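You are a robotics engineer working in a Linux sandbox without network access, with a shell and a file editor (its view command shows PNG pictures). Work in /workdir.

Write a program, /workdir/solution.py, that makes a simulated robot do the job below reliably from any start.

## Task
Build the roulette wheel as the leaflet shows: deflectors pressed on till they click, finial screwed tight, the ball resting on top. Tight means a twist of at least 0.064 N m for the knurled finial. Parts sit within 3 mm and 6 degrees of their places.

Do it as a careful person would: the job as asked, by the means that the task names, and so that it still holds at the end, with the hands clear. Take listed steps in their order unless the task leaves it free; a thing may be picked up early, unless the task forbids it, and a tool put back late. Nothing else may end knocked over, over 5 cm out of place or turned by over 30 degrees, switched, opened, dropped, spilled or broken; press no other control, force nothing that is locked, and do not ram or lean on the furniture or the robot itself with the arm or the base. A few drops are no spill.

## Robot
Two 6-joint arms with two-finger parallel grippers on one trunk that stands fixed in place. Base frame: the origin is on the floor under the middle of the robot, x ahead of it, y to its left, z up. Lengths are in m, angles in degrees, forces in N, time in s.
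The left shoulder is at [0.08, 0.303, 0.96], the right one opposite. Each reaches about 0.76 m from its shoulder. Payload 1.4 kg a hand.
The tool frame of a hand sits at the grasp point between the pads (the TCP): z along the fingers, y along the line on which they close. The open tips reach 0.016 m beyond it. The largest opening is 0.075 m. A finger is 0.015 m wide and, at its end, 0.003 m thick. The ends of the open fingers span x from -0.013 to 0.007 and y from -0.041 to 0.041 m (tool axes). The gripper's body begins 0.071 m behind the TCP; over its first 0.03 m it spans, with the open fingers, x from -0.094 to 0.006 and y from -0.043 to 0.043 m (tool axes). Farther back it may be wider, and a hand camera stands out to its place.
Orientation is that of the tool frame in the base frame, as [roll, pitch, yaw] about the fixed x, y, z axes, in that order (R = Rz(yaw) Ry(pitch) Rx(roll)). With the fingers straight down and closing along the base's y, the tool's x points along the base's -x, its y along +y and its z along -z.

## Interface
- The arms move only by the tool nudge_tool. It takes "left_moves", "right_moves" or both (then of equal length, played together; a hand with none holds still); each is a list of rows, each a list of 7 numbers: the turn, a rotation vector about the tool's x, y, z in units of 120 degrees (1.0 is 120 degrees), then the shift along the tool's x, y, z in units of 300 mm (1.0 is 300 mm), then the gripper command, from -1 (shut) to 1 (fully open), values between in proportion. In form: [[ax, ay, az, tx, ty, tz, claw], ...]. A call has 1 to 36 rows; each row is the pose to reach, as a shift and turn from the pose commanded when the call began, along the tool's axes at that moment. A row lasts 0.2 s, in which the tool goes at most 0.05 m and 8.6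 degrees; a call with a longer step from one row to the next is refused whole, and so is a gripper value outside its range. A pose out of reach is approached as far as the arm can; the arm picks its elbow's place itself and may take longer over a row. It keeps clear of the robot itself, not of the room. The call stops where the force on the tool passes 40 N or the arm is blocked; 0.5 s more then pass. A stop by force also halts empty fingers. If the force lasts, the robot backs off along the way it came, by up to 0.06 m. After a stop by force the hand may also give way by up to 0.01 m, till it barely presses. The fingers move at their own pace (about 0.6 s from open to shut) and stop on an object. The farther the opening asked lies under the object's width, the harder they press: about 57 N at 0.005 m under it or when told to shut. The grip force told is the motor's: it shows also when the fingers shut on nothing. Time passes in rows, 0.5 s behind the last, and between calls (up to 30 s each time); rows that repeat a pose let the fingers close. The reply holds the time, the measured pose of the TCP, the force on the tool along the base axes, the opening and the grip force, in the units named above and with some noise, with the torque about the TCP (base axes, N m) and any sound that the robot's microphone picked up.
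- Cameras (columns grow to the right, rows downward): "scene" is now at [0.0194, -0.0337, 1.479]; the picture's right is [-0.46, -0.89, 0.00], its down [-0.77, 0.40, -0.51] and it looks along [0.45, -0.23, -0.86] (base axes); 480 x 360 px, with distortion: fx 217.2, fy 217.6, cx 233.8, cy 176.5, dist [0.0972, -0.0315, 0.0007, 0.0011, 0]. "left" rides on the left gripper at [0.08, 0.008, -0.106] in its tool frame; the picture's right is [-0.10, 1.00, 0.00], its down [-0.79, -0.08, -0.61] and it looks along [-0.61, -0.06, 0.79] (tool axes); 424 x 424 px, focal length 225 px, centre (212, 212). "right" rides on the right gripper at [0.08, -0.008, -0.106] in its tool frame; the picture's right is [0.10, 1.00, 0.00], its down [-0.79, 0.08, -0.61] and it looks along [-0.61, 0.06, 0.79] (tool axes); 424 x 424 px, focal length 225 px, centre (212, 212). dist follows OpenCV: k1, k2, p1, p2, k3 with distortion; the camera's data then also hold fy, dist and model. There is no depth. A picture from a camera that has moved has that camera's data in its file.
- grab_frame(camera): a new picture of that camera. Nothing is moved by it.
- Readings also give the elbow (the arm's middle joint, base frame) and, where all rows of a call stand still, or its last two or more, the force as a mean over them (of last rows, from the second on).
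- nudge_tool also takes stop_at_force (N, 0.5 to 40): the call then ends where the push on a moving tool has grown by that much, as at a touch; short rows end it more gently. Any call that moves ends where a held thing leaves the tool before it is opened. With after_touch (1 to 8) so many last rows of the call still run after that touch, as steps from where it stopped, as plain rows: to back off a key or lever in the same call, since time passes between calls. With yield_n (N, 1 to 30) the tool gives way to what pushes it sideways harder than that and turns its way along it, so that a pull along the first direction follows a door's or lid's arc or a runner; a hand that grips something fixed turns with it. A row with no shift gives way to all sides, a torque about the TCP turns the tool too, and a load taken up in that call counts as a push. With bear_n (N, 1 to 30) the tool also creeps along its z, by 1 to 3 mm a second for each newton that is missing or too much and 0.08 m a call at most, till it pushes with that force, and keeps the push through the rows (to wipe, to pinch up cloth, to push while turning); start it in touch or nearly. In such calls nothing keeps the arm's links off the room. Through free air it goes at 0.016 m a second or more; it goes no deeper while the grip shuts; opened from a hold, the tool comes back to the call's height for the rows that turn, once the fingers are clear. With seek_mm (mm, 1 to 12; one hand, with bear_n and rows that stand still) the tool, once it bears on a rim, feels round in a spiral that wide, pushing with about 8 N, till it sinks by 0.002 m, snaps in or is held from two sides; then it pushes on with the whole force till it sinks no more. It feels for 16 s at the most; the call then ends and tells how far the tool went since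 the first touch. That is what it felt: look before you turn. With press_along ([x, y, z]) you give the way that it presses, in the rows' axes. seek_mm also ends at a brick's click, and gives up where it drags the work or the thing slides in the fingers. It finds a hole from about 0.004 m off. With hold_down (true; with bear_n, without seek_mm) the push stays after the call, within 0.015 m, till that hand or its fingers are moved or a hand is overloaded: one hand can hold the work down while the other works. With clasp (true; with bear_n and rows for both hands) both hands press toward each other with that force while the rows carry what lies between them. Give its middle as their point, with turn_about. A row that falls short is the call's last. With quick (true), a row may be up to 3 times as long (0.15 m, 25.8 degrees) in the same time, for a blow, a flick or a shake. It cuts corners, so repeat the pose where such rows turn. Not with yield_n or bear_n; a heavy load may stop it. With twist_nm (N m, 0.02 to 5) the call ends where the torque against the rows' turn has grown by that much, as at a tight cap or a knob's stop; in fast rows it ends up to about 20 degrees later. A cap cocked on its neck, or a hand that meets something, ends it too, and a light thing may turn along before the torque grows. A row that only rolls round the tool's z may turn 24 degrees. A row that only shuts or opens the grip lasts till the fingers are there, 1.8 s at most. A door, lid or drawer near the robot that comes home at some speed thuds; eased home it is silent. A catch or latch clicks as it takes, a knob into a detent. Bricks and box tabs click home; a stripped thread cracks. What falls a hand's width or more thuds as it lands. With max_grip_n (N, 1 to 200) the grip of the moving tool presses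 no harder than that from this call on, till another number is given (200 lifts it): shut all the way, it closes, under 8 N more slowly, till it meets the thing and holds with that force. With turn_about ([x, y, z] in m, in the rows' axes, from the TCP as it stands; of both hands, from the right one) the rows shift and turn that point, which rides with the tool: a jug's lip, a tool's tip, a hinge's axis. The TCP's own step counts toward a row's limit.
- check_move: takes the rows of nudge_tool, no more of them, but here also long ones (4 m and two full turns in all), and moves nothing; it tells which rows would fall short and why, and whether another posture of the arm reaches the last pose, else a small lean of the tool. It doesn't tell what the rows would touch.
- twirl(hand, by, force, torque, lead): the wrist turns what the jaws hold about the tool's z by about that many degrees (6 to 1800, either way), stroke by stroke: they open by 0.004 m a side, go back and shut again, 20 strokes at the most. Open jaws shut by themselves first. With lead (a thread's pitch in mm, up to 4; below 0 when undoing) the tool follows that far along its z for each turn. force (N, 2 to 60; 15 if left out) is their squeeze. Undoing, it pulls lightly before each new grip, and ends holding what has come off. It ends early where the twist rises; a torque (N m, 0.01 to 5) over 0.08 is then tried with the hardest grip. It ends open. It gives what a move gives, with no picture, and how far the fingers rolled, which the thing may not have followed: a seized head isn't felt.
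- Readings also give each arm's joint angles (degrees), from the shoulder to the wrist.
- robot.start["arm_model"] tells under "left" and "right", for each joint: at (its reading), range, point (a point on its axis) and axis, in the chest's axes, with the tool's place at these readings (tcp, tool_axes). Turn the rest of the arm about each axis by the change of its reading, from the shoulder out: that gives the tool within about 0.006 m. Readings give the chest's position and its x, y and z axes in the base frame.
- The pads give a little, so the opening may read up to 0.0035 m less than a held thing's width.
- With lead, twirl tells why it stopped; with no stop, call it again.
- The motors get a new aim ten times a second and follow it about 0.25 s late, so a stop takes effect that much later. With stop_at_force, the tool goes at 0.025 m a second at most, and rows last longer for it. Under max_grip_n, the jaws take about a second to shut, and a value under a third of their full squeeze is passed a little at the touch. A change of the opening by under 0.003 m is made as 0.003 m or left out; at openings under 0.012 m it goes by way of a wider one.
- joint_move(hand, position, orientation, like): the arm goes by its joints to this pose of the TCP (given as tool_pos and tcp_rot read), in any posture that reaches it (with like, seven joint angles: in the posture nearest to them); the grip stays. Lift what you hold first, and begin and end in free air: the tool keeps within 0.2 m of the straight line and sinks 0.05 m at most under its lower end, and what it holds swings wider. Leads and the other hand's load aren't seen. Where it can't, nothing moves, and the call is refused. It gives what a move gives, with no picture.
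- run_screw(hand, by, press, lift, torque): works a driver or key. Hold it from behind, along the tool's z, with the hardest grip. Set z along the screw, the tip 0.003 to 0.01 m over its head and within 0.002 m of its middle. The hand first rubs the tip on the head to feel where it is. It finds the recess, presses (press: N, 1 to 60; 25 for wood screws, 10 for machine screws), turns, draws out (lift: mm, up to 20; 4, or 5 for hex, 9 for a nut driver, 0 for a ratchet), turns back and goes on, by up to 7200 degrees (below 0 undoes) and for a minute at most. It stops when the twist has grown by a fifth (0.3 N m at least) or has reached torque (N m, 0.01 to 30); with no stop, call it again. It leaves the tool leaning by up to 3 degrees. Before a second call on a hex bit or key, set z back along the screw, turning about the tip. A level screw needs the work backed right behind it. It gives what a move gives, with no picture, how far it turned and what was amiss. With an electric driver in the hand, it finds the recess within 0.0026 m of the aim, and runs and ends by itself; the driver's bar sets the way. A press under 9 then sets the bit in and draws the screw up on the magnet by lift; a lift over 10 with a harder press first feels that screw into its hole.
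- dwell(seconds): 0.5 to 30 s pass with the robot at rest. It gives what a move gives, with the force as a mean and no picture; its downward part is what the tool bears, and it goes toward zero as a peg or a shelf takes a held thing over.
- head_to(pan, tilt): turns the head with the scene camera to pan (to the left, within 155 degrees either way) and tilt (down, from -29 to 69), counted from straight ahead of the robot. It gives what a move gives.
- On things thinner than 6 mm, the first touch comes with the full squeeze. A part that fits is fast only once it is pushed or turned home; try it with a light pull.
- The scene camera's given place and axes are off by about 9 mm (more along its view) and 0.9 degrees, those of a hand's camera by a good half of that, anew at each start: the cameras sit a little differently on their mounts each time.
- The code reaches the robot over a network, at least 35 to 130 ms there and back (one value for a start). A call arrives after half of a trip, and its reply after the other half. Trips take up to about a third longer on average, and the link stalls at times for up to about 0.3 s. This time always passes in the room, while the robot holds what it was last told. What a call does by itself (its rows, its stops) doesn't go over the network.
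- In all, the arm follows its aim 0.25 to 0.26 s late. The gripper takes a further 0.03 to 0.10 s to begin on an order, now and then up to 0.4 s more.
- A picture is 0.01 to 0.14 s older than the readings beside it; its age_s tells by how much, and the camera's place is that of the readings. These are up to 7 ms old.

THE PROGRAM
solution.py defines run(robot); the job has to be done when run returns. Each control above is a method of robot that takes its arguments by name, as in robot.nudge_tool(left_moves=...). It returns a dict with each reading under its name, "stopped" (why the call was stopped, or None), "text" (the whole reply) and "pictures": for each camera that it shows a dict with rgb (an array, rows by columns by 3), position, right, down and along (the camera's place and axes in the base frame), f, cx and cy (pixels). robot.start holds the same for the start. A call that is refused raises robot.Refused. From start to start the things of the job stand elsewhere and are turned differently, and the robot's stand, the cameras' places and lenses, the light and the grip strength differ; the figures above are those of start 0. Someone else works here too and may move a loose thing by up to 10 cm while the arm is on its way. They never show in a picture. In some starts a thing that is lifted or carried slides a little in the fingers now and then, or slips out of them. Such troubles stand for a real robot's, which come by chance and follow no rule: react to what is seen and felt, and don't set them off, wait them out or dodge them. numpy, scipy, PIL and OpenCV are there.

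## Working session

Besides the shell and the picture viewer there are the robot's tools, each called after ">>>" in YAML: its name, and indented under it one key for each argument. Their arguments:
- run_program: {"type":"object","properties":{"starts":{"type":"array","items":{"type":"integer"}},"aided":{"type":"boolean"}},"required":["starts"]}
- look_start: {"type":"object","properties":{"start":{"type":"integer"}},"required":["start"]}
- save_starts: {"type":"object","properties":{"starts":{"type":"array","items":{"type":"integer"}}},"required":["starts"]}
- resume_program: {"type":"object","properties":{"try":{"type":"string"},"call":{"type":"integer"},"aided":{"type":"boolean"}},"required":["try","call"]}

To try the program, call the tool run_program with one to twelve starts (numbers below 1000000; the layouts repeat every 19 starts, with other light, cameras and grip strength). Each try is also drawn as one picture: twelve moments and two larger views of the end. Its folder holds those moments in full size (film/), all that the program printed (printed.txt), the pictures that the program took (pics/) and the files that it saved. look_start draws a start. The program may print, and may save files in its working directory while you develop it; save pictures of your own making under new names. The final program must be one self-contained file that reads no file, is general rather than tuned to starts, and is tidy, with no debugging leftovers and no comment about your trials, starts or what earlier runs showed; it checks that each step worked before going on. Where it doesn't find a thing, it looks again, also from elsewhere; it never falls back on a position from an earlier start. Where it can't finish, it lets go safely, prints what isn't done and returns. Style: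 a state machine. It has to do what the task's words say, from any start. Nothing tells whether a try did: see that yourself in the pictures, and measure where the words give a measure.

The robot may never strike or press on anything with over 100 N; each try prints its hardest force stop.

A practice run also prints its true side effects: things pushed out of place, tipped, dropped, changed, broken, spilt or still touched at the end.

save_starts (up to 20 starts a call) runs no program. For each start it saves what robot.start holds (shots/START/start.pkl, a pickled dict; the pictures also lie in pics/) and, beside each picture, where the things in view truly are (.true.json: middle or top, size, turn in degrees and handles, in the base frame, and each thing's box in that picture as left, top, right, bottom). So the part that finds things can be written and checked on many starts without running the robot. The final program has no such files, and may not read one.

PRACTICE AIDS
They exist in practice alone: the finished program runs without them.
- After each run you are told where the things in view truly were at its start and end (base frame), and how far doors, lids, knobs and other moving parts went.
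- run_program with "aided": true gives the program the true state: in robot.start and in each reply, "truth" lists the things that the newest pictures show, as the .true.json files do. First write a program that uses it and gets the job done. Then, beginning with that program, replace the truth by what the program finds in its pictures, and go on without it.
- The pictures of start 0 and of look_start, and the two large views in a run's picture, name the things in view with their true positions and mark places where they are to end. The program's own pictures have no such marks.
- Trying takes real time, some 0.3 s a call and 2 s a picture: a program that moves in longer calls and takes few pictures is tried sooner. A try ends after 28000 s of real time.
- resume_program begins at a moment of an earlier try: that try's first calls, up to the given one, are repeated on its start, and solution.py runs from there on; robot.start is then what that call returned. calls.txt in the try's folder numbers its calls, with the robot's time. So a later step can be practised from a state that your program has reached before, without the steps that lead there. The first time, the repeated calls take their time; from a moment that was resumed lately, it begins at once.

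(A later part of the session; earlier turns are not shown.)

```bash
cd /workdir && cat src/f_bench.py
```

```text
# ------------------------------------------------------------------------- the bench and its motions

class Bench:
    """What is known of the table, and the moves and looks that do not touch anything."""
    PARKED = np.array([55, -20, 100, 80, 0, 0]) * DEG
    HINT = 0.65    # From this share of a kind's least score, a fit is worth another look.

    def __init__(self, robot):
        self.robot = robot
        self.calibration = Calibration()
        self.arms = [Arm(robot, side, self.calibration) for side in ('right', 'left')]
        self.bowl, self.leaflet, self.stand = Thing(BOWL), Thing(LEAFLET, name='leaflet'), Thing(STAND, name='stand')
        self.parts = [Part(kind) for kind in KINDS.values() for _ in range(4 if kind.name == 'deflector' else 1)]
        self.leads, self.suspects, self.mistaken, self.bad_spots = [], [], {}, []
        self.ground, self.border = [], None
        self.working = None
        self.calibrated = set()
        self.bowl_found = False
        self.random = np.random.default_rng(0)

    def things(self, *without):
        """All that stands on the table."""
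        return [thing for thing in [self.bowl, self.leaflet, self.stand] + self.parts
                if thing.place is not None and thing not in without and thing.carrier not in self.arms]

    def loose(self, *without):
        return [part for part in self.parts if part in self.things(*without) and not part.carrier]

    # ---- moving through the air

    def parking(self, arm):
        return self.PARKED * [arm.sign, 1, 1, 1, 1, 1]

    def use(self, arm):
        """One arm works at a time; the other waits out of the way."""
        if self.working not in (None, arm):
            self.travel(self.working, self.calibration.hand(self.working, self.parking(self.working)))
        self.working = arm

    def detours(self, arm, T):
        """Postures above a pose and nearer to the shoulder, with what each costs."""
        up, back = grid([0, 0.03, 0.07, 0.12, 0.18], [0, 0.03, 0.08, 0.16]).T
        inward = -level(heading(pos(T) - arm.chain.base))
        q = arm.joints_for(pose(pos(T) + np.outer(up, UP) + np.outer(back, inward), axes(T)))
        usable = arm.chain.slack(q) > min(2 * DEG, arm.chain.slack(q[0]) - 1e-6)
        strain = np.maximum(arm.chain.strain(q) - arm.chain.strain(q[0]), 0)
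        return q[usable], (up + 1.3 * back + 0.2 * strain)[usable]

    def travel(self, arm, goal, margin=0.022, pace=1.0):
        """Takes the hand to a true pose, over and round whatever is in the way."""
        self.use(arm)
        things = self.things()

        def room(q):
            return arm.clearance(self.calibration.hand(arm, q), things, floor=0.025)

        def is_free(a, b, least):
            count = 3 + int(abs(b - a).max() / (2.5 * DEG))
            return np.all(room(np.linspace(a, b, count)) > least)

        (exits, exit_costs), (entries, entry_costs) = self.detours(arm, arm.pose), self.detours(arm, goal)
        first, last = exits[0], entries[0]
        if arm.chain.slack(last) < 0:
            raise Trouble('a pose is out of reach')
        near_start, near_goal = (min(margin, room(q) - 2 * MM) for q in (first, last))
        short = norm(pos(goal) - pos(arm.pose)) < 0.08
        if is_free(first, last, min(near_start, near_goal) if short else margin):
            return arm.swing(last, pace=pace)
        exit_room, entry_room = room(exits), room(entries)
        for k in np.argsort(np.add.outer(exit_costs, entry_costs), axis=None):
            i, j = divmod(k, len(entries))
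            if (min(exit_room[i], entry_room[j]) > margin and is_free(first, exits[i], near_start)
                    and is_free(entries[j], last, near_goal) and is_free(exits[i], entries[j], margin)):
                for q in [exits[i]] * bool(i) + [entries[j]] * bool(j):
                    arm.swing(q, pace)
                return arm.swing(last, pace)
        raise Trouble('no free way for the hand')

    # ---- looking

    def viewpoints(self, arm, target, distance, yaw=None, pitch=0.0, aim=18 * DEG):
        """Hand poses from which the camera sees the target below the fingers, the best first."""
        radial = heading(target - arm.chain.base)
        turn, tip, farther = grid(steps(120, 10) * DEG, np.arange(0, 61, 6) * DEG, [1, 1.2, 1.5, 2]).T
        R = hand_axes(radial + turn, tip)
        ray = np.array([-math.sin(aim), 0, math.cos(aim)])
        T = pose(target - np.einsum('nij,nj->ni', R, pos(arm.mount) + np.outer(distance * farther, ray)), R)
        q = arm.joints_for(T)
        order = np.argsort(abs(wrap(radial + turn - (radial if yaw is None else yaw))) + 2 * abs(tip - pitch)
                           + 3 * farther + arm.chain.strain(q))
        screens = [Thing(BARE_BOWL, self.bowl.pose), Thing(PLATE, np.eye(4)), self.leaflet]
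        for k in order[(arm.chain.slack(q[order]) > 6 * DEG) & (q[order, 2] > 38 * DEG)]:
            eye = pos(T[k] @ arm.mount)
            if (not any(screen.hides(target[None], eye)[0] for screen in screens)
                    and arm.clearance(T[k], self.things(), floor=0.025) > 0.022):
                yield T[k]

    def look_at(self, arm, target, distance, **wishes):
        for T in self.viewpoints(arm, target, distance, **wishes):
            self.travel(arm, T)
            return arm.view()
        raise Trouble('no place to look from')

    def arm_for(self, place):
        """The arm that is best put to look at a place, ready to do so."""
        arm = min(self.arms, key=lambda arm: arm.distance(place) - 0.1 * (arm is self.working)
                  - 0.1 * (arm in self.calibrated) + 0.3 * (arm.distance(place) > 0.68))
        self.calibrate(arm)
        return arm

    def accept(self, view, thing, found, least):
        """Takes a fit into the calibration, if it is good and no great surprise."""
        surprise = self.calibration.surprise(view, thing, found)
        trace('see', thing.name, found.score, found.count, surprise, gap(found.pose, thing.pose) / spread(MM, DEG))
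        if found.score < least or found.count < 15 or surprise > 30:
            return False
        self.calibration.learn(view, thing, found)
        return True

    def see_bowl(self, view):
        doubt, prior = self.calibration.doubt(view, self.bowl), self.bowl.pose
        others = [part for part in self.parts if part.carrier]
        start = search(view, BARE_BOWL, prior, doubt, others).pose
        play = min(3 / math.sqrt(np.linalg.inv(doubt)[5, 5]), math.pi / 4)
        if play > 2.5 * DEG:
            turns = steps(play, 0.25 * DEG)
            pegs = view.outline(PEGS_ALONE, start, whole=True)
            scores = view.score(pegs, start @ upright((0, 0, 0), turns), 1) - 0.1 * (turns / play) ** 2
            start = start @ upright((0, 0, 0), turns[scores.argmax()])
        return self.accept(view, self.bowl, fit([(view, BOWL)], start, prior, doubt, (2, 1.5), others), 0.6)

    def see(self, view, thing, slack=0.0):
        """Tells whether a view shows a thing at about its place, and learns from that."""
        if self.bowl in (thing, thing.carrier):
            return self.see_bowl(view)

        def best_fit():
            return search(view, thing.shape, thing.pose, self.calibration.doubt(view, thing), self.things(thing))

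        if thing not in self.parts:
            return self.accept(view, thing, best_fit(), 0.7)
        found = judged(view, thing.kind, best_fit())
        if found.score > thing.kind.least and found.count >= 15 and self.calibration.surprise(view, thing, found) > 12:
            trace('nudged', thing.name)
            self.calibration.loosen(thing)
            found = judged(view, thing.kind, best_fit())
        seen = self.accept(view, thing, found, thing.kind.least - slack)
        if seen and thing.name == 'wheel':
            thing.place = thing.place @ upright((0, 0, 0), wheel_turn(view, thing.pose))
        return seen

    def check_bowl(self, view):
        """The bowl must show at its place, unless the wheel in the hand hides most of it."""
        held = [view.arm.held] if view.arm.held else []
        if not self.see_bowl(view) and len(view.outline(BOWL, self.bowl.pose, held)) > 80:
            self.bowl_found = False
            raise Trouble('the bowl is not where it was')

    def close_view(self, arm, part, turn=0.0):
        return self.look_at(arm, part.centre, 0.17 + part.kind.radius, yaw=heading(part.centre - arm.chain.base) + turn)

    def see_held(self, view):
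        """Finds how the part lies between the fingers."""
        part, turn = view.arm.held, np.kron(np.eye(2), axes(view.hand))
        prior = view.hand @ part.gripped
        play = turn @ variances(np.array([1.5, 0.4, 1.0]) * MM, np.array([0.4, 0.5, 1.5]) * DEG) @ turn.T
        found = search(view, part.shape, prior, play + misreading(view.eye, part))
        doubt = play + misreading(view.eye, part, 5)
        part.place = inv(view.hand) @ moved(prior, play @ np.linalg.solve(doubt, gap(found.pose, prior)))
        if part.name == 'wheel':
            turn = upright((0, 0, 0), wheel_turn(view, view.hand @ part.place))
            part.place, part.gripped = part.place @ turn, part.gripped @ turn
        trace('held', found.score, found.count, gap(part.place, part.gripped) / spread(MM, DEG))
        return found.score

    # ---- finding the bowl

    def park(self):
        """Takes both arms up and aside, before anything is known of the table."""
        for arm in self.arms:
            arm.glide(raised(arm.read, max(1.04 - arm.read[2, 3], 0.001)))
            arm.swing(self.parking(arm))

    def head_look(self, pan, tilt):
        self.robot.head_to(pan=float(pan), tilt=float(tilt))
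        return head_view(self.robot.grab_frame(camera='scene')['pictures']['scene'])

    def spot_bowl(self):
        """The bowl and the leaflet, as the head's camera sees them."""
        self.use(None)
        first = self.robot.start['head pan, tilt'][0]
        for turn in (0, -30, 30, -60, 60):
            view = self.head_look(first + turn, 50)
            place, score = spot_bowl(view)
            if score > 0.42:
                if self.calibrated:
                    return place, self.leaflet.pose
                leaflet, contrast = spot_leaflet(view, place)
                if contrast > 0.25:
                    return place, leaflet
        raise Trouble('the bowl and the leaflet were not found')

    def find_bowl(self):
        """Finds the bowl from afar, then exactly.  At first, its side that faces the leaflet is the back."""
        place, leaflet = self.spot_bowl()
        if not self.calibrated:
            self.calibration.put(self.leaflet, leaflet, standing(0.015, 3 * DEG))
        front = self.bowl if self.calibrated else self.leaflet
        self.calibration.put(self.bowl, upright([*place[:2], TABLE], heading(front.pose[:, 0])),
                             standing(0.015, 12 * DEG))
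        if self.calibrated:
            arm = min(self.calibrated, key=lambda arm: arm.distance(place))
            if not self.see_bowl(self.look_at(arm, place + 0.05 * UP, 0.27, pitch=10 * DEG)):
                raise Trouble('the bowl is not where it seemed to be')
        else:
            self.arm_for(place)
            self.leaflet.place = moved(leaflet, [*(pos(self.bowl.pose) - place)[:2], 0, 0, 0, 0])
        self.bowl_found = True

    def calibrate(self, arm):
        """Finds the camera's place on the hand and the arm's errors, from looks into the bowl."""
        if arm in self.calibrated:
            return
        self.use(arm)
        centre = pos(self.bowl.pose) + 0.05 * UP
        radial, views = heading(centre - arm.chain.base), []
        for turn, pitch, distance in ((0, 10, 0.27), (-50, 10, 0.24), (50, 10, 0.24), (0, 30, 0.23)):
            goal = next(self.viewpoints(arm, centre, distance, radial + turn * DEG, pitch * DEG), None)
            if goal is not None:
                self.travel(arm, goal)
                views.append(arm.picture())
        saved, (arm.mount, score) = self.calibration.save(), fit_mount(arm.first_mount, views)
        if score < 0.4 or not all(self.see_bowl(view.without_hand()) for view in views):
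            self.calibration.restore(saved)
            self.bowl_found = False
            raise Trouble(f'the {arm.side} camera did not see the bowl where it was')
        self.calibrated.add(arm)

    # ---- finding the parts

    def masked(self, view, *without):
        """The view with all known things left out, after learning from them."""
        for thing in self.things(*without):
            if not thing.carrier and view.share_in_sight(thing) > 0.3:
                self.see(view, thing)
        for thing in self.things(*without):
            self.mask(view, thing)
        return view

    def mask(self, view, thing):
        view.cover_shape(thing.shape, thing.pose, 3 if isinstance(thing, Part) else 5)
        if thing.name == 'ball':
            view.cover_shape(STAND, raised(thing.pose, -0.01))

    def scan(self, centre, radius, within):
        """Masked views that between them show the table round a place, from within some distance."""
        cells = grid(centre[0] + steps(radius, 0.02), centre[1] + steps(radius, 0.02), [TABLE + 5 * MM])
        cells = cells[(norm(cells - centre) < radius) & (cells[:, 0] > 0.18) & (self.leaflet.local(cells)[:, 1] < -0.03)
                      & (np.minimum(*[arm.distance(cells) for arm in self.arms]) < 0.77)
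                      & (clearance(cells[:, None], self.things()) > 0.015)]
        views, unaimed = [], norm(cells - centre) < 0.47
        while len(views) < 8 / within and unaimed.any():
            gain = (norm(cells[unaimed, None] - cells) < 0.1) @ (1.3 - norm(cells - centre) / radius)
            if views and gain.max() < 4:
                break
            target = cells[unaimed][gain.argmax()]
            unaimed &= norm(cells - target) > 0.06
            arm = self.arm_for(target)
            yaw = heading(target - arm.chain.base) + self.random.uniform(-40, 40) * DEG * (self.border is not None)
            goals = self.viewpoints(arm, target, min(0.26, 0.7 * within), yaw)
            goal = next((T for T in goals if T[2, 3] > TABLE + 0.07), None)
            if goal is not None:
                self.travel(arm, goal)
                view = self.masked(arm.view())
                shown = view.shows(view.project(cells[:, None] + 0.01 * level(QUARTERS))).all(1)
                unseen = ~(view.takes_in(cells, within) & shown)
                cells, unaimed, views = cells[unseen], unaimed[unseen], views + [view]
                trace('scan', arm.side, target, len(cells))
        return views

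    def look_for(self, kind, views):
        """Looks for the lost parts of a kind in the views, and in the close ones that are added on the way."""
        lost = [part for part in self.parts if part.kind is kind and part.place is None]
        tried, searched = list(self.mistaken.get(kind, [])), 0
        while lost and searched < len(views) < 50:
            sightings = [(view, view.spot(kind, place)) for view in views[searched:]
                         for place in likely_places(view.without_hand(), kind, 8 if kind.paint is jagged else 3)]
            searched = len(views)
            for view, found in sorted(sightings, key=lambda sighting: -sighting[1].score):
                view.recall()
                T = view.hand @ found.pose
                if (lost and found.score > self.HINT * kind.least and all(norm(pos(T) - at) > 0.012 for at in tried)
                        and view.shows(view.project(apply(T, kind.shape.centre[None])))[0]):
                    tried.append(pos(T))
                    if self.confirm(lost[-1], T, view, views):
                        lost.pop()

    def look_for_parts(self, centre, radius, within):
        """Looks for the parts whose places are unknown, round a place."""
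        views = self.scan(centre, radius, within)
        for kind in KINDS.values():
            self.look_for(kind, views)
        self.ground += [apply(thing.pose, thing.shape.points)[:, :2] for thing in self.things()]
        self.border = ConvexHull(np.vstack(self.ground)).equations

    def sighted(self, view, part, T):
        """Starts afresh with a part that a view seems to show at this pose."""
        self.put(part, T, 0.03)
        found = fit([(view, part.shape)], T, part.pose, self.calibration.doubt(view, part), (1.5, 1.5))
        self.accept(view, part, found, 0)

    def confirm(self, part, T, first, views):
        """Takes a part to be where the first view seems to show it, if two more or a close one agree."""
        self.put(part, T, 0.03)
        saved = self.calibration.save()
        self.sighted(first, part, T)
        others = [view for view in views if view is not first and view.share_in_sight(part) > 0.6]
        votes = [self.see(view, part) for view in sorted(others, key=lambda view: norm(view.eye - part.centre))[:3]]
        trace('try', part.name, part.centre, tilt_of(part.pose) / DEG, votes)
        confirmed = votes.count(True) > 1 and not part.askew
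        try:
            for turn in () if confirmed else (0, 50 * DEG):
                view = self.masked(self.close_view(first.arm, part, turn), part)
                found = view.spot(part.kind, part.centre * [1, 1, 0] + TABLE * UP)
                trace('close', found.score)
                if found.score > part.kind.least:
                    self.sighted(view, part, view.hand @ found.pose)
                confirmed = found.score > part.kind.least or self.see(view, part)
                if confirmed:
                    views.append(view)
                if confirmed or found.score < self.HINT * part.kind.least:
                    break
        except Trouble as trouble:
            print(f'No close look at a possible {part.name}: {trouble}')
        if not confirmed:
            self.calibration.restore(saved)
            part.place = None
            return False
        trace('found', part.name, part.centre, tilt_of(part.pose) / DEG)
        for view in views:
            view.recall()
            self.mask(view, part)
        return True

    def put(self, part, T, shift):
        """Notes that a part lies on the table at about this pose; flat, unless it plainly leans."""
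        part.inspected, part.tried = False, []
        turn = 12 * DEG if 1 < part.kind.copies < 36 else 0.1 * DEG
        if tilt_of(T) > 4 * DEG:
            return self.calibration.put(part, T, variances([shift, shift, 3 * MM, 4 * DEG, 4 * DEG, 4 * DEG]))
        floors = TABLE + part.kind.floors
        self.calibration.put(part, upright([*pos(T)[:2], floors[abs(floors - T[2, 3]).argmin()]], heading(T[:, 0])),
                             standing(shift, turn, np.ptp(floors) / 2))
```

```bash
cd /workdir && cat src/h_handling.py
```

```text
# ------------------------------------------------------------------------------------- handling

@dataclass
class Carry:
    """Which arm takes which part by which grasp, and the pose in which the part is to end."""
    cost: float
    part: Part = None
    arm: Arm = None
    grasp: tuple = None
    goal: np.ndarray = None
    seat: np.ndarray = None    # With a seat, the goal is in the bowl's frame; without, on the table.
    fast: bool = False         # A deflector has clicked, or a finial has taken the twist.


class Handler(Bench):
    """Plans how to carry parts, picks them up and sets them down.

    Costs of grasps are tables like a kind's grasps: a row for each turn in which the part is
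    shaped alike.  A part that is taken by one grasp can be left by any other in the same column.
    """
    GAP, RAIL, RELAY_COST = 6 * MM, 0.045, 0.7

    def outside(self, points):
        """How far points lie outside the part of the table that the things stood on."""
        return (points[..., :2] @ self.border[:, :2].T + self.border[:, 2]).max(-1)

    def room(self, hands, opening, things):
        """The hand's clearance at these poses; away from the things, the table may have a rail."""
        points = apply(hands, hand_points(opening))
        body = points[:, 2 * len(FINGER.points):]
        height = body[..., 2] - TABLE
        low = height < self.RAIL
        height[low] = np.minimum(height[low], 0.03 - self.outside(body[low]))
        return np.min([clearance(points, things, 0.012), height.min(-1) - 5 * MM,
                       10 * (points[..., 2].min(-1) - TABLE)], 0)

    def grasp_costs(self, arm, part, T, lift=0.05, gap=GAP, columns=True, without=()):
        """What each grasp costs for the part at a pose and up to `lift` above; infinite if it fails."""
        hands, opening = T @ part.kind.grasps, part.kind.width + 2 * gap
        pitch, slope = np.arctan2(-hands[..., 2, 0], -hands[..., 2, 2]), abs(hands[..., 2, 1])
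        usable = columns & (abs(pitch - 12 * DEG) < 52 * DEG) & (slope < 0.5)
        usable[usable] = arm.chain.slack(arm.chain.inverse(hands[usable])) > -8 * DEG
        costs = np.full(usable.shape, np.inf)
        if usable.any():
            hands, pitch, slope = hands[usable], pitch[usable], slope[usable]
            q = arm.joints_for(np.array([hands, raised(hands, lift)]))
            slack = arm.chain.slack(q).min(0)
            room = np.where(slack > 3 * DEG, 1.0, 0.0)
            for height in (0, 0.02):
                free = room > 0
                room[free] = np.minimum(room[free], self.room(raised(hands[free], height), opening,
                                                              self.things(part, *without)))
            posture = 0.1 * abs(q[0, :, 5]) + np.maximum(25 * DEG - slack, 0) + 0.3 * arm.chain.strain(q).max(0)
            tips = apply(hands, np.array([[0, opening / 2, TIP], [0, -opening / 2, TIP]]))
            risk = 100 * np.maximum(6 * MM - room, 0) + 30 * np.maximum(self.outside(tips).max(-1), 0)
            costs[usable] = np.where(room > 0, abs(pitch) + np.maximum(-pitch, 0) + slope + posture + risk, np.inf)
        return costs + abs(part.kind.yaw) * (part.name == 'deflector') + 20 * part.kind.pinch

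    def lying_on(self, part):
        """The loose parts that cover some of this one."""
        points = apply(part.pose, part.shape.points)
        return [other for other in self.loose(part)
                if other.askew and other.centre[2] > part.centre[2] and other.hides(points, part.centre + UP).any()]

    def take_costs(self, arm, part, without=()):
        costs = np.full(part.kind.grasps.shape[:2], np.inf)
        if part.carrier is arm:
            costs[part.grasp] = 0
        elif part.carrier not in self.arms and set(self.lying_on(part)) <= set(without):
            costs = self.grasp_costs(arm, part, part.pose, without=without)
            hands = part.pose @ part.kind.grasps
            for line in part.tried:
                costs += 2 * (hands[..., :3, 1] @ line) ** 6
            if not part.carrier:
                usable = np.isfinite(costs)
                costs[usable] += self.bowl.hides(pos(hands[usable] @ arm.mount), part.centre - 3 * MM * UP)
        return costs

    def seat_costs(self, arm, part, seat):
        kind = part.kind
        costs = 2 * self.grasp_costs(arm, part, self.bowl.pose @ raised(seat, kind.drop),
                                     SPINDLE_TOP + 0.025 - kind.seat - kind.drop, 4 * MM)
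        costs += 6 * np.maximum(kind.pitch - 30 * DEG, 0)
        if part.name == 'deflector':
            behind_spindle = abs(wrap(heading(pos(seat @ kind.grasps @ arm.mount)) - heading(pos(seat)))) > 155 * DEG
            costs += 2 * (behind_spindle & (kind.pitch > 20 * DEG))
        if part.name == 'finial':
            stroke = np.isfinite(costs).sum(0)
            costs += np.where(stroke > 6, 25 / np.maximum(stroke, 1), np.inf)
        return costs

    def turn_costs(self, part, seat):
        """What it costs to take a part in one of its turns and to leave it in another.

        The wheel may go on wrongly turned; it is then turned right on the spindle, stroke by stroke.
        """
        turn = part.kind.angles - part.kind.angles[:, None]
        miss = abs(wrap(turn, part.kind.period))
        costs = np.where(miss > DEG, 1 + 0.1 * miss, 0)
        if part.carrier is not self.bowl:
            return costs
        now = heading((inv(seat) @ part.place)[:, 0])
        in_one_stroke = abs(wrap(turn - now)) < (100 * DEG if part.name == 'wheel' else DEG)
        return np.where(in_one_stroke & (miss < max(abs(now) - 20 * DEG, DEG)), costs + miss, np.inf)

    def plan_fitting(self, part, seat, takes, gives):
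        """The best way to carry a part straight to its seat."""
        carries = []
        for arm in self.arms:
            totals = takes[arm][:, None] + gives[arm] + self.turn_costs(part, seat)[..., None]
            i, j, column = np.unravel_index(totals.argmin(), totals.shape)
            carries.append(Carry(totals.min(), part, arm, (i, column), seat @ part.kind.turns[j - i], seat))
        return min(carries, key=lambda carry: carry.cost)

    def free_spots(self, part, away):
        """Poses on the table with room round them, at least so far away from the part, in no order."""
        if part.name == 'ball' and part.carrier and self.stand.place is not None:
            return raised(self.stand.pose, part.kind.floors[0])[None]
        centre = pos(self.bowl.pose)
        spots = self.random.permutation(grid(centre[0] + steps(0.6, 0.015), centre[1] + steps(0.6, 0.015), [TABLE]))
        spots = spots[(self.outside(spots) < 0.01 - part.kind.radius) & (norm(spots - part.centre) > away)]
        missed = [place for other in self.parts if other.place is None for place in self.mistaken.get(other.kind, [])]
        for bad in self.bad_spots + missed:
            spots = spots[norm(spots - bad) > 0.05 + part.kind.radius]
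        taken = KDTree(np.vstack([apply(thing.pose, thing.shape.points)[:, :2] for thing in self.things(part)]))
        spots = spots[(taken.query(spots[:, :2])[0] > part.kind.radius + 0.018)
                      & (clearance(spots[:, None] + 0.02 * UP, [self.leaflet], 0.08) > 0.07)]
        return upright(spots, self.random.uniform(0, 2 * math.pi, len(spots)))

    def plan_relay(self, part, takes, gives=None, rest=np.eye(4)):
        """The best way to set a part down elsewhere, flat or as `rest` tells, and to go on from there."""
        def onward(T):
            if gives is None:
                return norm(pos(T) - pos(part.pose))
            costs = [(self.grasp_costs(arm, part, T, columns=worthwhile(gives[arm])).min(0) + gives[arm].min(0)).min()
                     for arm in self.arms]
            return min(*costs, 20 + 10 * norm(pos(T) - pos(self.bowl.pose)))

        def worthwhile(costs):
            return costs.min(0) < costs.min() + (5 if tilt_of(part.pose) > 60 * DEG else 0.8)

        best, tried = Carry(np.inf), 0
        away = max(0.04 + part.kind.radius * (gives is None), (2 * part.kind.radius + 0.01) * part.askew)
        for T in self.free_spots(part, away)[:250] @ rest:
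            for arm in self.arms:
                puts = self.grasp_costs(arm, part, T, columns=worthwhile(takes[arm]))
                totals = takes[arm].min(0) + puts.min(0) + self.RELAY_COST + 0.5 * (arm not in self.calibrated)
                column = totals.argmin()
                if totals[column] < best.cost:
                    i, j = takes[arm][:, column].argmin(), puts[:, column].argmin()
                    carry = Carry(totals[column] + onward(T), part, arm, (i, column), T @ part.kind.turns[j - i])
                    best, tried = min(best, carry, key=lambda carry: carry.cost), tried + 1
            if tried > (25 if best.cost < 20 else 60):
                break
        return best

    def plan(self, parts, seats):
        """The best next carry that brings one of the parts to one of the seats, or nearer to it."""
        takes = {part: {arm: self.take_costs(arm, part) for arm in self.arms} for part in parts}
        gives = [{arm: self.seat_costs(arm, parts[0], seat) for arm in self.arms} for seat in seats]
        direct = [self.plan_fitting(part, seat, takes[part], give) for part in parts for seat, give in zip(seats, gives)
                  if not part.askew or part.carrier is self.bowl]
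        best = min([Carry(np.inf)] + direct, key=lambda carry: carry.cost)

        def least(costs):
            return min(table.min() for table in costs.values())

        part, give = min(parts, key=lambda part: least(takes[part])), min(gives, key=least, default=None)
        if not np.isfinite(least(takes[part])) or part.carrier is self.bowl or (part.name == 'ball' and best.part):
            return best
        if give is None or best.cost > least(takes[part]) + least(give) + 2 * self.RELAY_COST:
            best = min(best, self.plan_relay(part, takes[part], give), key=lambda carry: carry.cost)
        return best if best.part else self.plan_turn(part, takes[part])

    def plan_turn(self, part, takes):
        """Lays a part that is on its side so that it can be stood up from there."""
        kind = part.kind
        if not kind.sideways.any() or (tilt_of(part.pose) < 60 * DEG and not part.carrier):
            return Carry(np.inf)
        standing_up = np.where(kind.sideways | (kind.pitch > 55 * DEG), np.inf, np.zeros(kind.grasps.shape[:2]))
        lying = pose([-kind.height / 2, 0, kind.radius], rot([0, math.pi / 2, 0]))
        return self.plan_relay(part, takes, dict.fromkeys(self.arms, standing_up), lying)

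    def in_the_way(self, parts):
        """A loose part without which one of these could be gripped."""
        for part in parts:
            loose = sorted(self.loose(part), key=lambda other: norm(other.centre - part.centre) - other.kind.radius)
            for without in [[other] for other in loose[:4]] + [loose[:2], loose[:4]]:
                if any(np.isfinite(self.take_costs(arm, part, without)).any() for arm in self.arms):
                    yield without[0]

    # ---- doing

    def inspect(self, part):
        """Looks closely at a part and at what stands round it; tells whether it is there."""
        arm = self.arm_for(part.centre)
        for turn in (0, 50, -50):
            view = self.close_view(arm, part, turn * DEG)
            if view.share_in_sight(self.bowl) > 0.4:
                self.check_bowl(view)
            if self.see(view, part) and (part.name != 'wheel' or green_pocket(view, part.pose) is not None):
                self.suspects += [other for other in self.loose(part) if view.share_in_sight(other) > 0.8
                                  and not self.see(view, other) and not other.inspected
                                  and norm(other.centre - part.centre) < 0.08 + other.kind.radius]
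                return True
        return False

    def steer(self, view, part):
        """Learns where a part is from the hand: from the part, or from the bowl if that hides it."""
        edges = [len(view.outline(part.shape, part.pose, screens)) for screens in ([self.bowl], [])]
        return self.see(view, part, 0.1) or edges[0] < 0.8 * edges[1] and self.see_bowl(view)

    def pick(self, carry):
        """Grips the part and lifts it, unless it is on its spindle already."""
        arm, part, kind = carry.arm, carry.part, carry.part.kind
        grasp, above = kind.grasps[carry.grasp], kind.height - kind.lows[0] + 8 * MM
        part.inspected = False
        part.tried.append((part.pose @ grasp)[:3, 1])
        self.calibrate(arm)
        self.travel(arm, raised(part.pose @ grasp, above + 0.03))
        arm.set_opening(kind.width + 2 * self.GAP + 3 * MM)
        for height in (above, 4 * MM, 0):
            if not self.steer(arm.view(), part) and height > 4 * MM:
                self.suspects.append(part)
                raise Trouble(f'the {part.name} does not show under the hand')
            arm.settle(raised(part.pose @ grasp, height), within=0.8 * MM + height / 5)
            trace('settled', gap(arm.pose, raised(part.pose @ grasp, height)) / spread(MM, DEG))
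        self.steer(arm.view(), part)
        arm.set_opening(0, max_grip_n=kind.grip)
        step = gap(inv(arm.pose) @ part.pose, inv(grasp))
        trace('gripped', arm.opening / MM, arm.reply[arm.side + '_gripper_force'], step / spread(MM, DEG))
        if abs(arm.opening + MM - kind.width) > 4 * MM:
            arm.set_opening(max(arm.opening, kind.width) + 2 * self.GAP)
            self.suspects.append(part)
            raise Trouble(f'the fingers did not close on the {part.name}')
        if part.askew:
            self.leads.append(pos(part.pose))
        if part.name == 'ball' and part.pose[2, 3] > TABLE + kind.floors.mean():
            self.calibration.put(self.stand, upright([*pos(part.pose)[:2], TABLE]), standing(2 * MM, DEG))
        threaded = part.carrier is self.bowl
        part.carrier, part.grasp, arm.held = arm, carry.grasp, part
        part.place = part.gripped = moved(inv(grasp), step * [1, 0, 1, 0, 1, 0])
        if not threaded:
            arm.rise(0.04)
            self.check_grip(arm)

    def check_grip(self, arm):
        if arm.held and arm.opening < arm.held.kind.width - 6 * MM:
            part, arm.held = arm.held, None
            self.lose(part)
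            raise Trouble(f'the {part.name} slipped out of the fingers')

    def lose(self, part):
        self.leads.append(pos(part.pose) * [1, 1, 0] + TABLE * UP)
        part.carrier = part.place = None

    def release(self, arm, gap):
        part, arm.held = arm.held, None
        arm.set_opening(arm.opening + 2 * gap)
        part.hand_over(self.bowl)

    def set_down(self, carry):
        arm, part = carry.arm, carry.part
        self.see_held(arm.view())
        T = carry.goal @ inv(part.place)
        self.travel(arm, raised(T, 0.04))
        self.check_grip(arm)
        self.bad_spots.append(pos(carry.goal))
        arm.settle(raised(T, 0.012), within=2 * MM)
        for depth in (3 * MM, 8 * MM, 13 * MM):
            arm.line(raised(T, -depth), touching=True)
            trace('down', gap(arm.pose, T) / spread(MM, DEG), arm.force)
            if arm.pose[2, 3] > T[2, 3] - depth + 3 * MM:
                break
        if arm.pose[2, 3] > T[2, 3] + 7 * MM:
            raise Trouble(f'the {part.name} did not get down to the table')
        self.bad_spots.pop()
        arm.rise(0, touching=True)
        self.release(arm, self.GAP)
        self.put(part, pose([*pos(part.pose)[:2], carry.goal[2, 3]], axes(carry.goal)), 3 * MM)
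        arm.rise(part.kind.height + 0.02)
```

```bash
cd /workdir && cat src/k_fitting.py src/z_machine.py
```

```text
# -------------------------------------------------------------------------------------- fitting

class Fitter(Handler):
    """Fits the held part into the bowl.  Heights count from the part's goal."""
    TWIST, TWIST_GRIP, THREAD, THREAD_PITCH, MOST_STROKES = 0.11, 16, 6 * MM, 1 * MM, 50
    AIMS = np.array(4 * [(0, 0)] + [(1.5, 0), (-1.5, 0), (3, 0), (-3, 0), (0, 0), (0, 1.5), (0, -1.5)]) * MM
    SUNK = 3.3 * MM

    def hand_at(self, carry, height, aside=0.0):
        return pose(height * UP + aside) @ self.bowl.pose @ carry.goal @ inv(carry.part.place)

    def offset(self, carry):
        return pos(carry.part.pose) - pos(self.bowl.pose @ carry.goal)

    def look(self, carry):
        """Where the part is from its goal, by sight."""
        self.check_grip(carry.arm)
        view = carry.arm.view()
        self.see_held(view)
        self.check_bowl(view)
        return self.offset(carry)

    def align(self, carry, height, within):
        self.look(carry)
        carry.arm.settle(self.hand_at(carry, height), within)
        trace('aligned', height / MM, gap(carry.arm.pose, self.hand_at(carry, height)) / spread(MM, DEG))

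    def approach(self, carry):
        kind = carry.part.kind
        self.travel(carry.arm, self.hand_at(carry, max(SPINDLE_TOP, kind.gate) + 0.025 - kind.seat))
        self.align(carry, kind.gate - kind.seat + 0.012, 1.2 * MM)

    def lower(self, carry, height, aside=0.0, **options):
        """Lowers the part, which the soft arm does gently; gives the height at which it then is."""
        carry.arm.line(self.hand_at(carry, height, aside), touching=True, **options)
        trace('lower', height / MM, self.offset(carry) / MM, carry.arm.force, carry.arm.sounds, carry.arm.reply['stopped'])
        return self.offset(carry)[2]

    def wriggle(self, carry, height):
        """Lowers the part slowly, in small circles, so that it finds its way over an edge."""
        arm, u = carry.arm, np.arange(1, 31) / 30
        circles = 2 * MM * np.minimum(u / 0.2, (1 - u) / 0.15).clip(0, 1)[:, None] * level(u * 8 * math.pi)
        step = gap(arm.command_for(self.hand_at(carry, height)), arm.command)
        path = moved(arm.command, np.outer(u, step))
        arm.send(pose(pos(path) + circles, axes(path)), touching=True)
        trace('wriggle', height / MM, self.offset(carry) / MM, arm.force)
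        return self.offset(carry)[2]

    def centre(self, carry, height):
        """Feels where a ring lies in the hand, from how far it can go each way round the spindle's thin end."""
        arm, part, ends = carry.arm, carry.part, []
        arm.settle(self.hand_at(carry, height))
        for way in level(QUARTERS[[0, 2, 1, 3]]):
            self.lower(carry, height, 7 * MM * way)
            ends.append(self.offset(carry) * [1, 1, 0])
        trace('centre', np.mean(ends, 0) / MM)
        shift = pose(-np.mean(ends, 0) @ axes(arm.pose))
        part.place, part.gripped = shift @ part.place, shift @ part.gripped

    def twist(self, carry, height):
        """Presses the part down with a twist, for a close fit binds at some turns.  The wheel and cross go back."""
        arm, part, goal = carry.arm, carry.part, carry.goal
        carry.goal = max(goal @ upright((0, 0, 0), np.array([15, -15]) * DEG),
                         key=lambda T: arm.reaches(self.bowl.pose @ raised(T, height) @ inv(part.place)))
        reached = self.lower(carry, height)
        if part.kind.copies < 36:
            carry.goal = goal
            reached = self.lower(carry, height)
        return reached

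    def dabs(self, carry):
        """Dabs the part onto its peg or spindle till it holds fast; yields how far it sank and missed the aim.

        The camera cannot tell how far off the part is, but where it rests on the top, that is known.
        """
        arm, part, gate = carry.arm, carry.part, carry.part.kind.gate - carry.part.kind.seat
        self.approach(carry)
        self.look(carry)
        for count, (along, across) in enumerate(self.AIMS):
            aim = along * unit(np.cross(arm.pose[:3, 1], -UP)) + across * arm.pose[:3, 1]
            arm.dab(self.hand_at(carry, gate, aim))
            sunk = gate - self.look(carry)[2]
            trace('dab', count, self.offset(carry) / MM, aim / MM, arm.force)
            if sunk < (0 if count else self.SUNK):
                ray = unit(pos(part.place) - pos(arm.mount))
                slope = arm.pose[2, :3] @ ray
                shift = pose(ray * sunk * slope / (slope ** 2 + 0.06))
                part.place, part.gripped = shift @ part.place, shift @ part.gripped
            trace('rests', self.offset(carry) / MM)
            yield sunk, norm((self.offset(carry) - aim)[:2])
            down = self.offset(carry)[2] < gate - self.SUNK
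            self.lower(carry, gate + 5 * MM, self.offset(carry) * [1, 1, 0])
            if down and arm.force[2] < -3.5:
                return
        raise Trouble(f'the {part.name} did not go on')

    def is_threaded(self, carry):
        offset = self.offset(carry)
        return norm(offset[:2]) < 5 * MM and offset[2] < carry.part.kind.gate - carry.part.kind.seat

    def engage(self, carry):
        """Gets the part onto the spindle."""
        for sunk, _ in self.dabs(carry):
            if sunk > self.SUNK:
                return

    def withdraw(self, carry, gap=4 * MM):
        arm = carry.arm
        arm.rise(0, touching=True)
        if arm.held:
            self.release(arm, gap)
        arm.rise(max(SPINDLE_TOP + TABLE + TIP + 0.015 - arm.pose[2, 3], 0.035))

    def press(self, carry):
        """Presses a deflector down, and harder if that took it onto its peg; tells whether it clicked."""
        aside = self.offset(carry) * [1, 1, 0]
        for force in (8, 14, 22):
            self.lower(carry, 0, aside, push=-force * UP)
            carry.fast = 'snap' in carry.arm.sounds or 'click' in carry.arm.sounds
            if carry.fast or self.lower(carry, 0, aside) > self.SUNK:
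                break
        return carry.fast

    def press_on(self, carry):
        """Presses a deflector onto its peg till it clicks, or holds against a light pull."""
        carry.arm.sounds = ''
        if not any((miss < 2 * MM or sunk > self.SUNK) and self.press(carry) for sunk, miss in self.dabs(carry)):
            self.press(carry)
        self.withdraw(carry, 3 * MM)

    def slide_down(self, carry):
        """Takes a ring over the spindle's shoulder and on as far as the hand can go."""
        kind = carry.part.kind
        shoulder, height, sticks = SHOULDER - kind.seat, self.offset(carry)[2], 0
        for _ in range(20):
            if height > shoulder - 7 * MM:
                if sticks % 3:
                    self.centre(carry, shoulder + 3 * MM)
                else:
                    self.look(carry)
                carry.arm.settle(self.hand_at(carry, shoulder + 5 * MM), 0.5 * MM)
                height = self.wriggle(carry, shoulder - 7 * MM)
            target = max(height - 0.015, kind.drop - 4 * MM)
            height = self.lower(carry, target)
            if height > max(target + 5 * MM, kind.drop + self.SUNK):
                sticks += 1
                if kind.copies == 36 or height < shoulder - 7 * MM:
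                    height = self.twist(carry, target - min(sticks - 1, 4) * 2 * MM)
            if height < kind.drop + self.SUNK and target < kind.drop:
                return
            if sticks > 6:
                break
        raise Trouble(f'the {kind.name} sticks on the spindle')

    def slide_on(self, carry):
        """A part on the spindle may hold on to the bowl, so it is always let go before the hand lifts."""
        if self.is_threaded(carry):
            turn = heading((inv(self.bowl.pose @ carry.goal) @ carry.part.pose)[:, 0])
            self.swing_round(carry, turn, 0, self.offset(carry)[2], touching=True)
        else:
            self.engage(carry)
        try:
            self.slide_down(carry)
        finally:
            self.withdraw(carry)

    def stroke_ends(self, carry):
        """How far the hand can swing about the spindle, anticlockwise and clockwise."""
        arm, angles = carry.arm, np.arange(-200, 201, 5) * DEG
        hands = self.bowl.pose @ upright((0, 0, 0), angles) @ carry.goal @ inv(carry.part.place)
        barred = angles[(arm.reaches(hands) < 8 * DEG) | (self.room(hands, 0.036, self.things()) < 3 * MM)]
        return (min(barred[barred > 0].min(initial=4) - 5 * DEG, 100 * DEG),
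                max(barred[barred < 0].max(initial=-4) + 5 * DEG, -100 * DEG))

    def swing_round(self, carry, start, end, height, **options):
        """Swings the hand about the spindle; gives the angle at which it then is."""
        arm, first = carry.arm, self.hand_at(carry, 0)

        def commands(u):
            turns = upright((0, 0, 0), start + u * (end - start))
            hands = raised(self.bowl.pose @ turns @ inv(self.bowl.pose) @ first, height)
            return arm.chain.forward(arm.joints_for(hands) + arm.sag)

        arm.send(arm.eased(commands), **options)
        return heading((inv(self.bowl.pose) @ arm.pose @ inv(first) @ self.bowl.pose)[:, 0])

    def tighten(self, carry):
        """Turns the finial stroke by stroke, till it takes the twist twice running."""
        arm, (back, forth) = carry.arm, self.stroke_ends(carry)
        trace('ends', back / DEG, forth / DEG)
        angle, height, stops = 0.0, min(self.offset(carry)[2], self.THREAD), 0
        for _ in range(self.MOST_STROKES):
            reached = self.swing_round(carry, angle, forth, height - 3 * MM, touching=True, twist_nm=self.TWIST)
            height = max(height - self.THREAD_PITCH * (angle - reached) / (2 * math.pi), 0)
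            stops = stops + 1 if arm.reply['stopped'] else 0
            trace('stroke', angle / DEG, reached / DEG, height / MM, self.offset(carry) / MM, arm.force, arm.reply[arm.side + '_ft_torque'], bool(arm.reply['stopped']))
            carry.fast = stops > 1 and angle - reached < 20 * DEG
            if carry.fast:
                return
            arm.set_opening(carry.part.kind.width + 9 * MM)
            angle = self.swing_round(carry, reached, back, height)
            arm.settle(self.bowl.pose @ upright((0, 0, 0), angle) @ inv(self.bowl.pose) @ self.hand_at(carry, height),
                       1.2 * MM)
            arm.set_opening(0, max_grip_n=self.TWIST_GRIP)
            if arm.opening < carry.part.kind.width - 6 * MM:
                break
        raise Trouble('the finial did not get tight')

    def screw_on(self, carry):
        if not self.is_threaded(carry):
            self.engage(carry)
        try:
            self.tighten(carry)
        finally:
            self.withdraw(carry)

    def lay_on(self, carry):
        """Lays the ball into the finial's cup."""
        self.approach(carry)
        self.align(carry, 4 * MM, 0.5 * MM)
        self.align(carry, 4 * MM, 0.5 * MM)
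        for depth in (3 * MM, 7 * MM, 11 * MM):
            if self.lower(carry, -depth) > 2.5 * MM - depth:
                break
        self.withdraw(carry, 5 * MM)

    def seen_height(self, view, part, goal):
        """How far above its goal a view shows a part, on the goal's axis, and how well."""
        self.check_bowl(view)
        shifts, best = grid(steps(MM, 0.5 * MM), steps(MM, 0.5 * MM), steps(4 * MM, 0.5 * MM)), (0.0, 0.0)
        for height in np.arange(0, part.kind.gate - part.kind.seat + 8 * MM, 8 * MM):
            T = raised(self.bowl.pose @ goal, height)
            edges = view.outline(part.shape, T, self.things(part))
            scores = view.score_shifts(edges, T, shifts, 0.7) * min(len(edges) / 25, 1)
            best = max(best, (scores.max(), height + shifts[scores.argmax(), 2]))
        trace('height', part.name, best[0], best[1] / MM)
        return best[::-1]

    def is_home(self, carry):
        """Looks whether a part sits at its seat, or has dropped beyond the fingers; if not, notes where it is."""
        arm, part, target = carry.arm, carry.part, pos(self.bowl.pose @ carry.seat)
        for turn in (None, 40 * DEG, -40 * DEG):
            view = arm.view() if turn is None else self.look_at(
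                arm, target, 0.15 + SPINDLE_TOP - part.kind.seat, yaw=heading(target - arm.chain.base) + turn)
            height, score = self.seen_height(view, part, carry.seat)
            shows, place = score > (0.7 if part.name == 'ball' else 0.35), raised(carry.seat, height)
            twist, sure = 0.0, True
            if part.name == 'wheel':
                T = self.bowl.pose @ raised(carry.goal, height)
                twist, sure = wrap(heading(carry.goal[:, 0]) + wheel_turn(view, T)), green_pocket(view, T) is not None
            low = height < max(4.2 * MM, part.kind.drop - 4 * MM)
            home = shows or carry.fast if part.name == 'deflector' else shows and low and abs(twist) < 3.5 * DEG
            if sure and (home or shows and low):
                break
        part.place, part.inspected = carry.seat if home else place @ upright((0, 0, 0), twist), True
        if not (shows or home):
            self.lose(part)
        return home and (carry.fast or part.name != 'finial')


# ---------------------------------------------------------------------------- the state machine

State = Enum('State', 'START FIND_BOWL SURVEY CHOOSE SEARCH INSPECT PICK SET_DOWN FIT VERIFY RECOVER FINISH END')


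class Builder(Fitter):
    """Each state is the method of its name, and gives the next state."""
    ORDER = 'spacer', 'bearing', 'wheel', 'cone', 'turret', 'cross', 'collar', 'finial', 'ball'
    MOST_TROUBLES, MOST_CARRIES = 8, 12

    def __init__(self, robot):
        super().__init__(robot)
        pegs = [('deflector', PEG_RADIUS * level(angle)) for angle in QUARTERS]
        self.todo = [(KINDS[name], pose(place + KINDS[name].seat * UP))
                     for name, place in pegs + [(name, 0) for name in self.ORDER]]
        self.fitted = []
        self.carry = None
        self.troubles = self.carries = self.searches = 0

    def run(self):
        state = State.START
        while state is not State.END:
            trace('STATE', state.name, len(self.todo), self.arms[0].reply['clock'])
            try:
                state = getattr(self, 'on_' + state.name.lower())()
            except (Trouble, self.robot.Refused) as trouble:
                print(f'{state.name}: {trouble}')
                self.troubles += 1
                state = State.END if state is State.FINISH else State.RECOVER
        print('Not done: ' + ', '.join(kind.name for kind, _ in self.todo) if self.todo else 'The wheel is built.')

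    def on_start(self):
        self.park()
        return State.FIND_BOWL

    def on_find_bowl(self):
        self.find_bowl()
        return State.CHOOSE

    def on_survey(self):
        """Looks over the table; at once again and more closely, unless what is missing may lie under something."""
        first = self.border is None
        self.look_for_parts(pos(self.bowl.pose), 0.56, 0.46 if first else 0.33)
        missing = sum(part.place is None for part in self.parts)
        return State.SURVEY if first and missing > sum(part.askew for part in self.loose()) else State.CHOOSE

    def seats(self, kind):
        return [seat for other, seat in self.todo if other is kind]

    def options(self, kind):
        """Carries in their order of rank: to lay flat what leans, for the next step, to clear its way."""
        for arm in self.arms:
            if arm.held:
                if arm.held.kind is kind and self.bowl_found and self.troubles < 2:
                    yield self.plan([arm.held], self.seats(kind))
                yield self.plan([arm.held], [])
                raise Trouble(f'no place for the {arm.held.name}')
        for part in self.loose():
            if part in self.suspects:
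                yield Carry(np.inf, part)
        for part in self.loose():
            if part.askew:
                yield self.plan([part], self.seats(part.kind))
        wanted = [part for part in self.parts if part.kind is kind and part in self.things(*self.fitted)]
        if wanted:
            yield self.plan(wanted, self.seats(kind))
        for part in wanted:
            if not part.inspected:
                yield Carry(np.inf, part)
        for other in self.in_the_way(wanted):
            yield self.plan([other], [])

    def on_choose(self):
        if not self.todo or self.carries > self.MOST_CARRIES:
            return State.FINISH
        holding = any(arm.held for arm in self.arms)
        if not self.bowl_found and not (holding and self.troubles > 1):
            return State.FIND_BOWL
        if self.border is None:
            return State.SURVEY
        if self.carry and self.carry.part.carrier is self.bowl and not self.carry.part.inspected:
            return State.VERIFY
        if self.leads and not holding:
            return State.SEARCH
        self.carry = carry = next((carry for carry in self.options(self.todo[0][0]) if carry.part), None)
        if carry is None:
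            return State.SEARCH
        trace('carry', carry.part.name, carry.cost, carry.arm and carry.arm.side, carry.arm and (carry.part.kind.pitch[carry.grasp[1]] / DEG), 'seat' if carry.seat is not None else 'table', None if carry.goal is None else pos(carry.goal))
        if carry.part.carrier in self.arms:
            return State.SET_DOWN if carry.seat is None else State.FIT
        return State.PICK if carry.part.inspected else State.INSPECT

    def on_search(self):
        """Looks for missing parts where they may have got to, or else everywhere."""
        if self.leads:
            place = self.leads.pop()
            if any(part.place is None for part in self.parts):
                self.look_for_parts(place, 0.15, 0.36)
            return State.CHOOSE
        self.searches += 1
        if self.searches > 1:
            self.mistaken.clear()
        return State.SURVEY if self.searches < 4 else State.FINISH

    def on_inspect(self):
        part = self.carry.part
        self.suspects = [other for other in self.suspects if other is not part]
        part.inspected = len(part.tried) < 4 and self.inspect(part)
        if not part.inspected:
            print(f'The {part.name} is not where it seemed to be.')
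            self.mistaken.setdefault(part.kind, []).append(pos(part.pose))
            self.lose(part)
        return State.CHOOSE

    def on_pick(self):
        self.carries += 1
        self.pick(self.carry)
        return State.SET_DOWN if self.carry.seat is None else State.FIT

    def on_set_down(self):
        self.set_down(self.carry)
        return State.CHOOSE

    def on_fit(self):
        way = {'deflector': self.press_on, 'finial': self.screw_on, 'ball': self.lay_on}
        way.get(self.carry.part.name, self.slide_on)(self.carry)
        return State.VERIFY

    def on_verify(self):
        if not self.is_home(self.carry):
            raise Trouble(f'the {self.carry.part.name} is not at its seat')
        self.fitted.append(self.carry.part)
        self.todo = [step for step in self.todo if step[1] is not self.carry.seat]
        self.troubles = self.carries = self.searches = 0
        return State.CHOOSE

    def on_recover(self):
        if self.troubles > self.MOST_TROUBLES:
            return State.FINISH
        if self.working:
            self.check_grip(self.working)
            self.working.rise(max(TABLE + SPINDLE_TOP + 0.05 - self.working.pose[2, 3], 0))
        return State.CHOOSE

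    def on_finish(self):
        for arm in self.arms:
            carry = arm.held and self.plan([arm.held], [])
            if carry and carry.part:
                self.set_down(carry)
        self.use(None)
        return State.END


def run(robot):
    Builder(robot).run()
```

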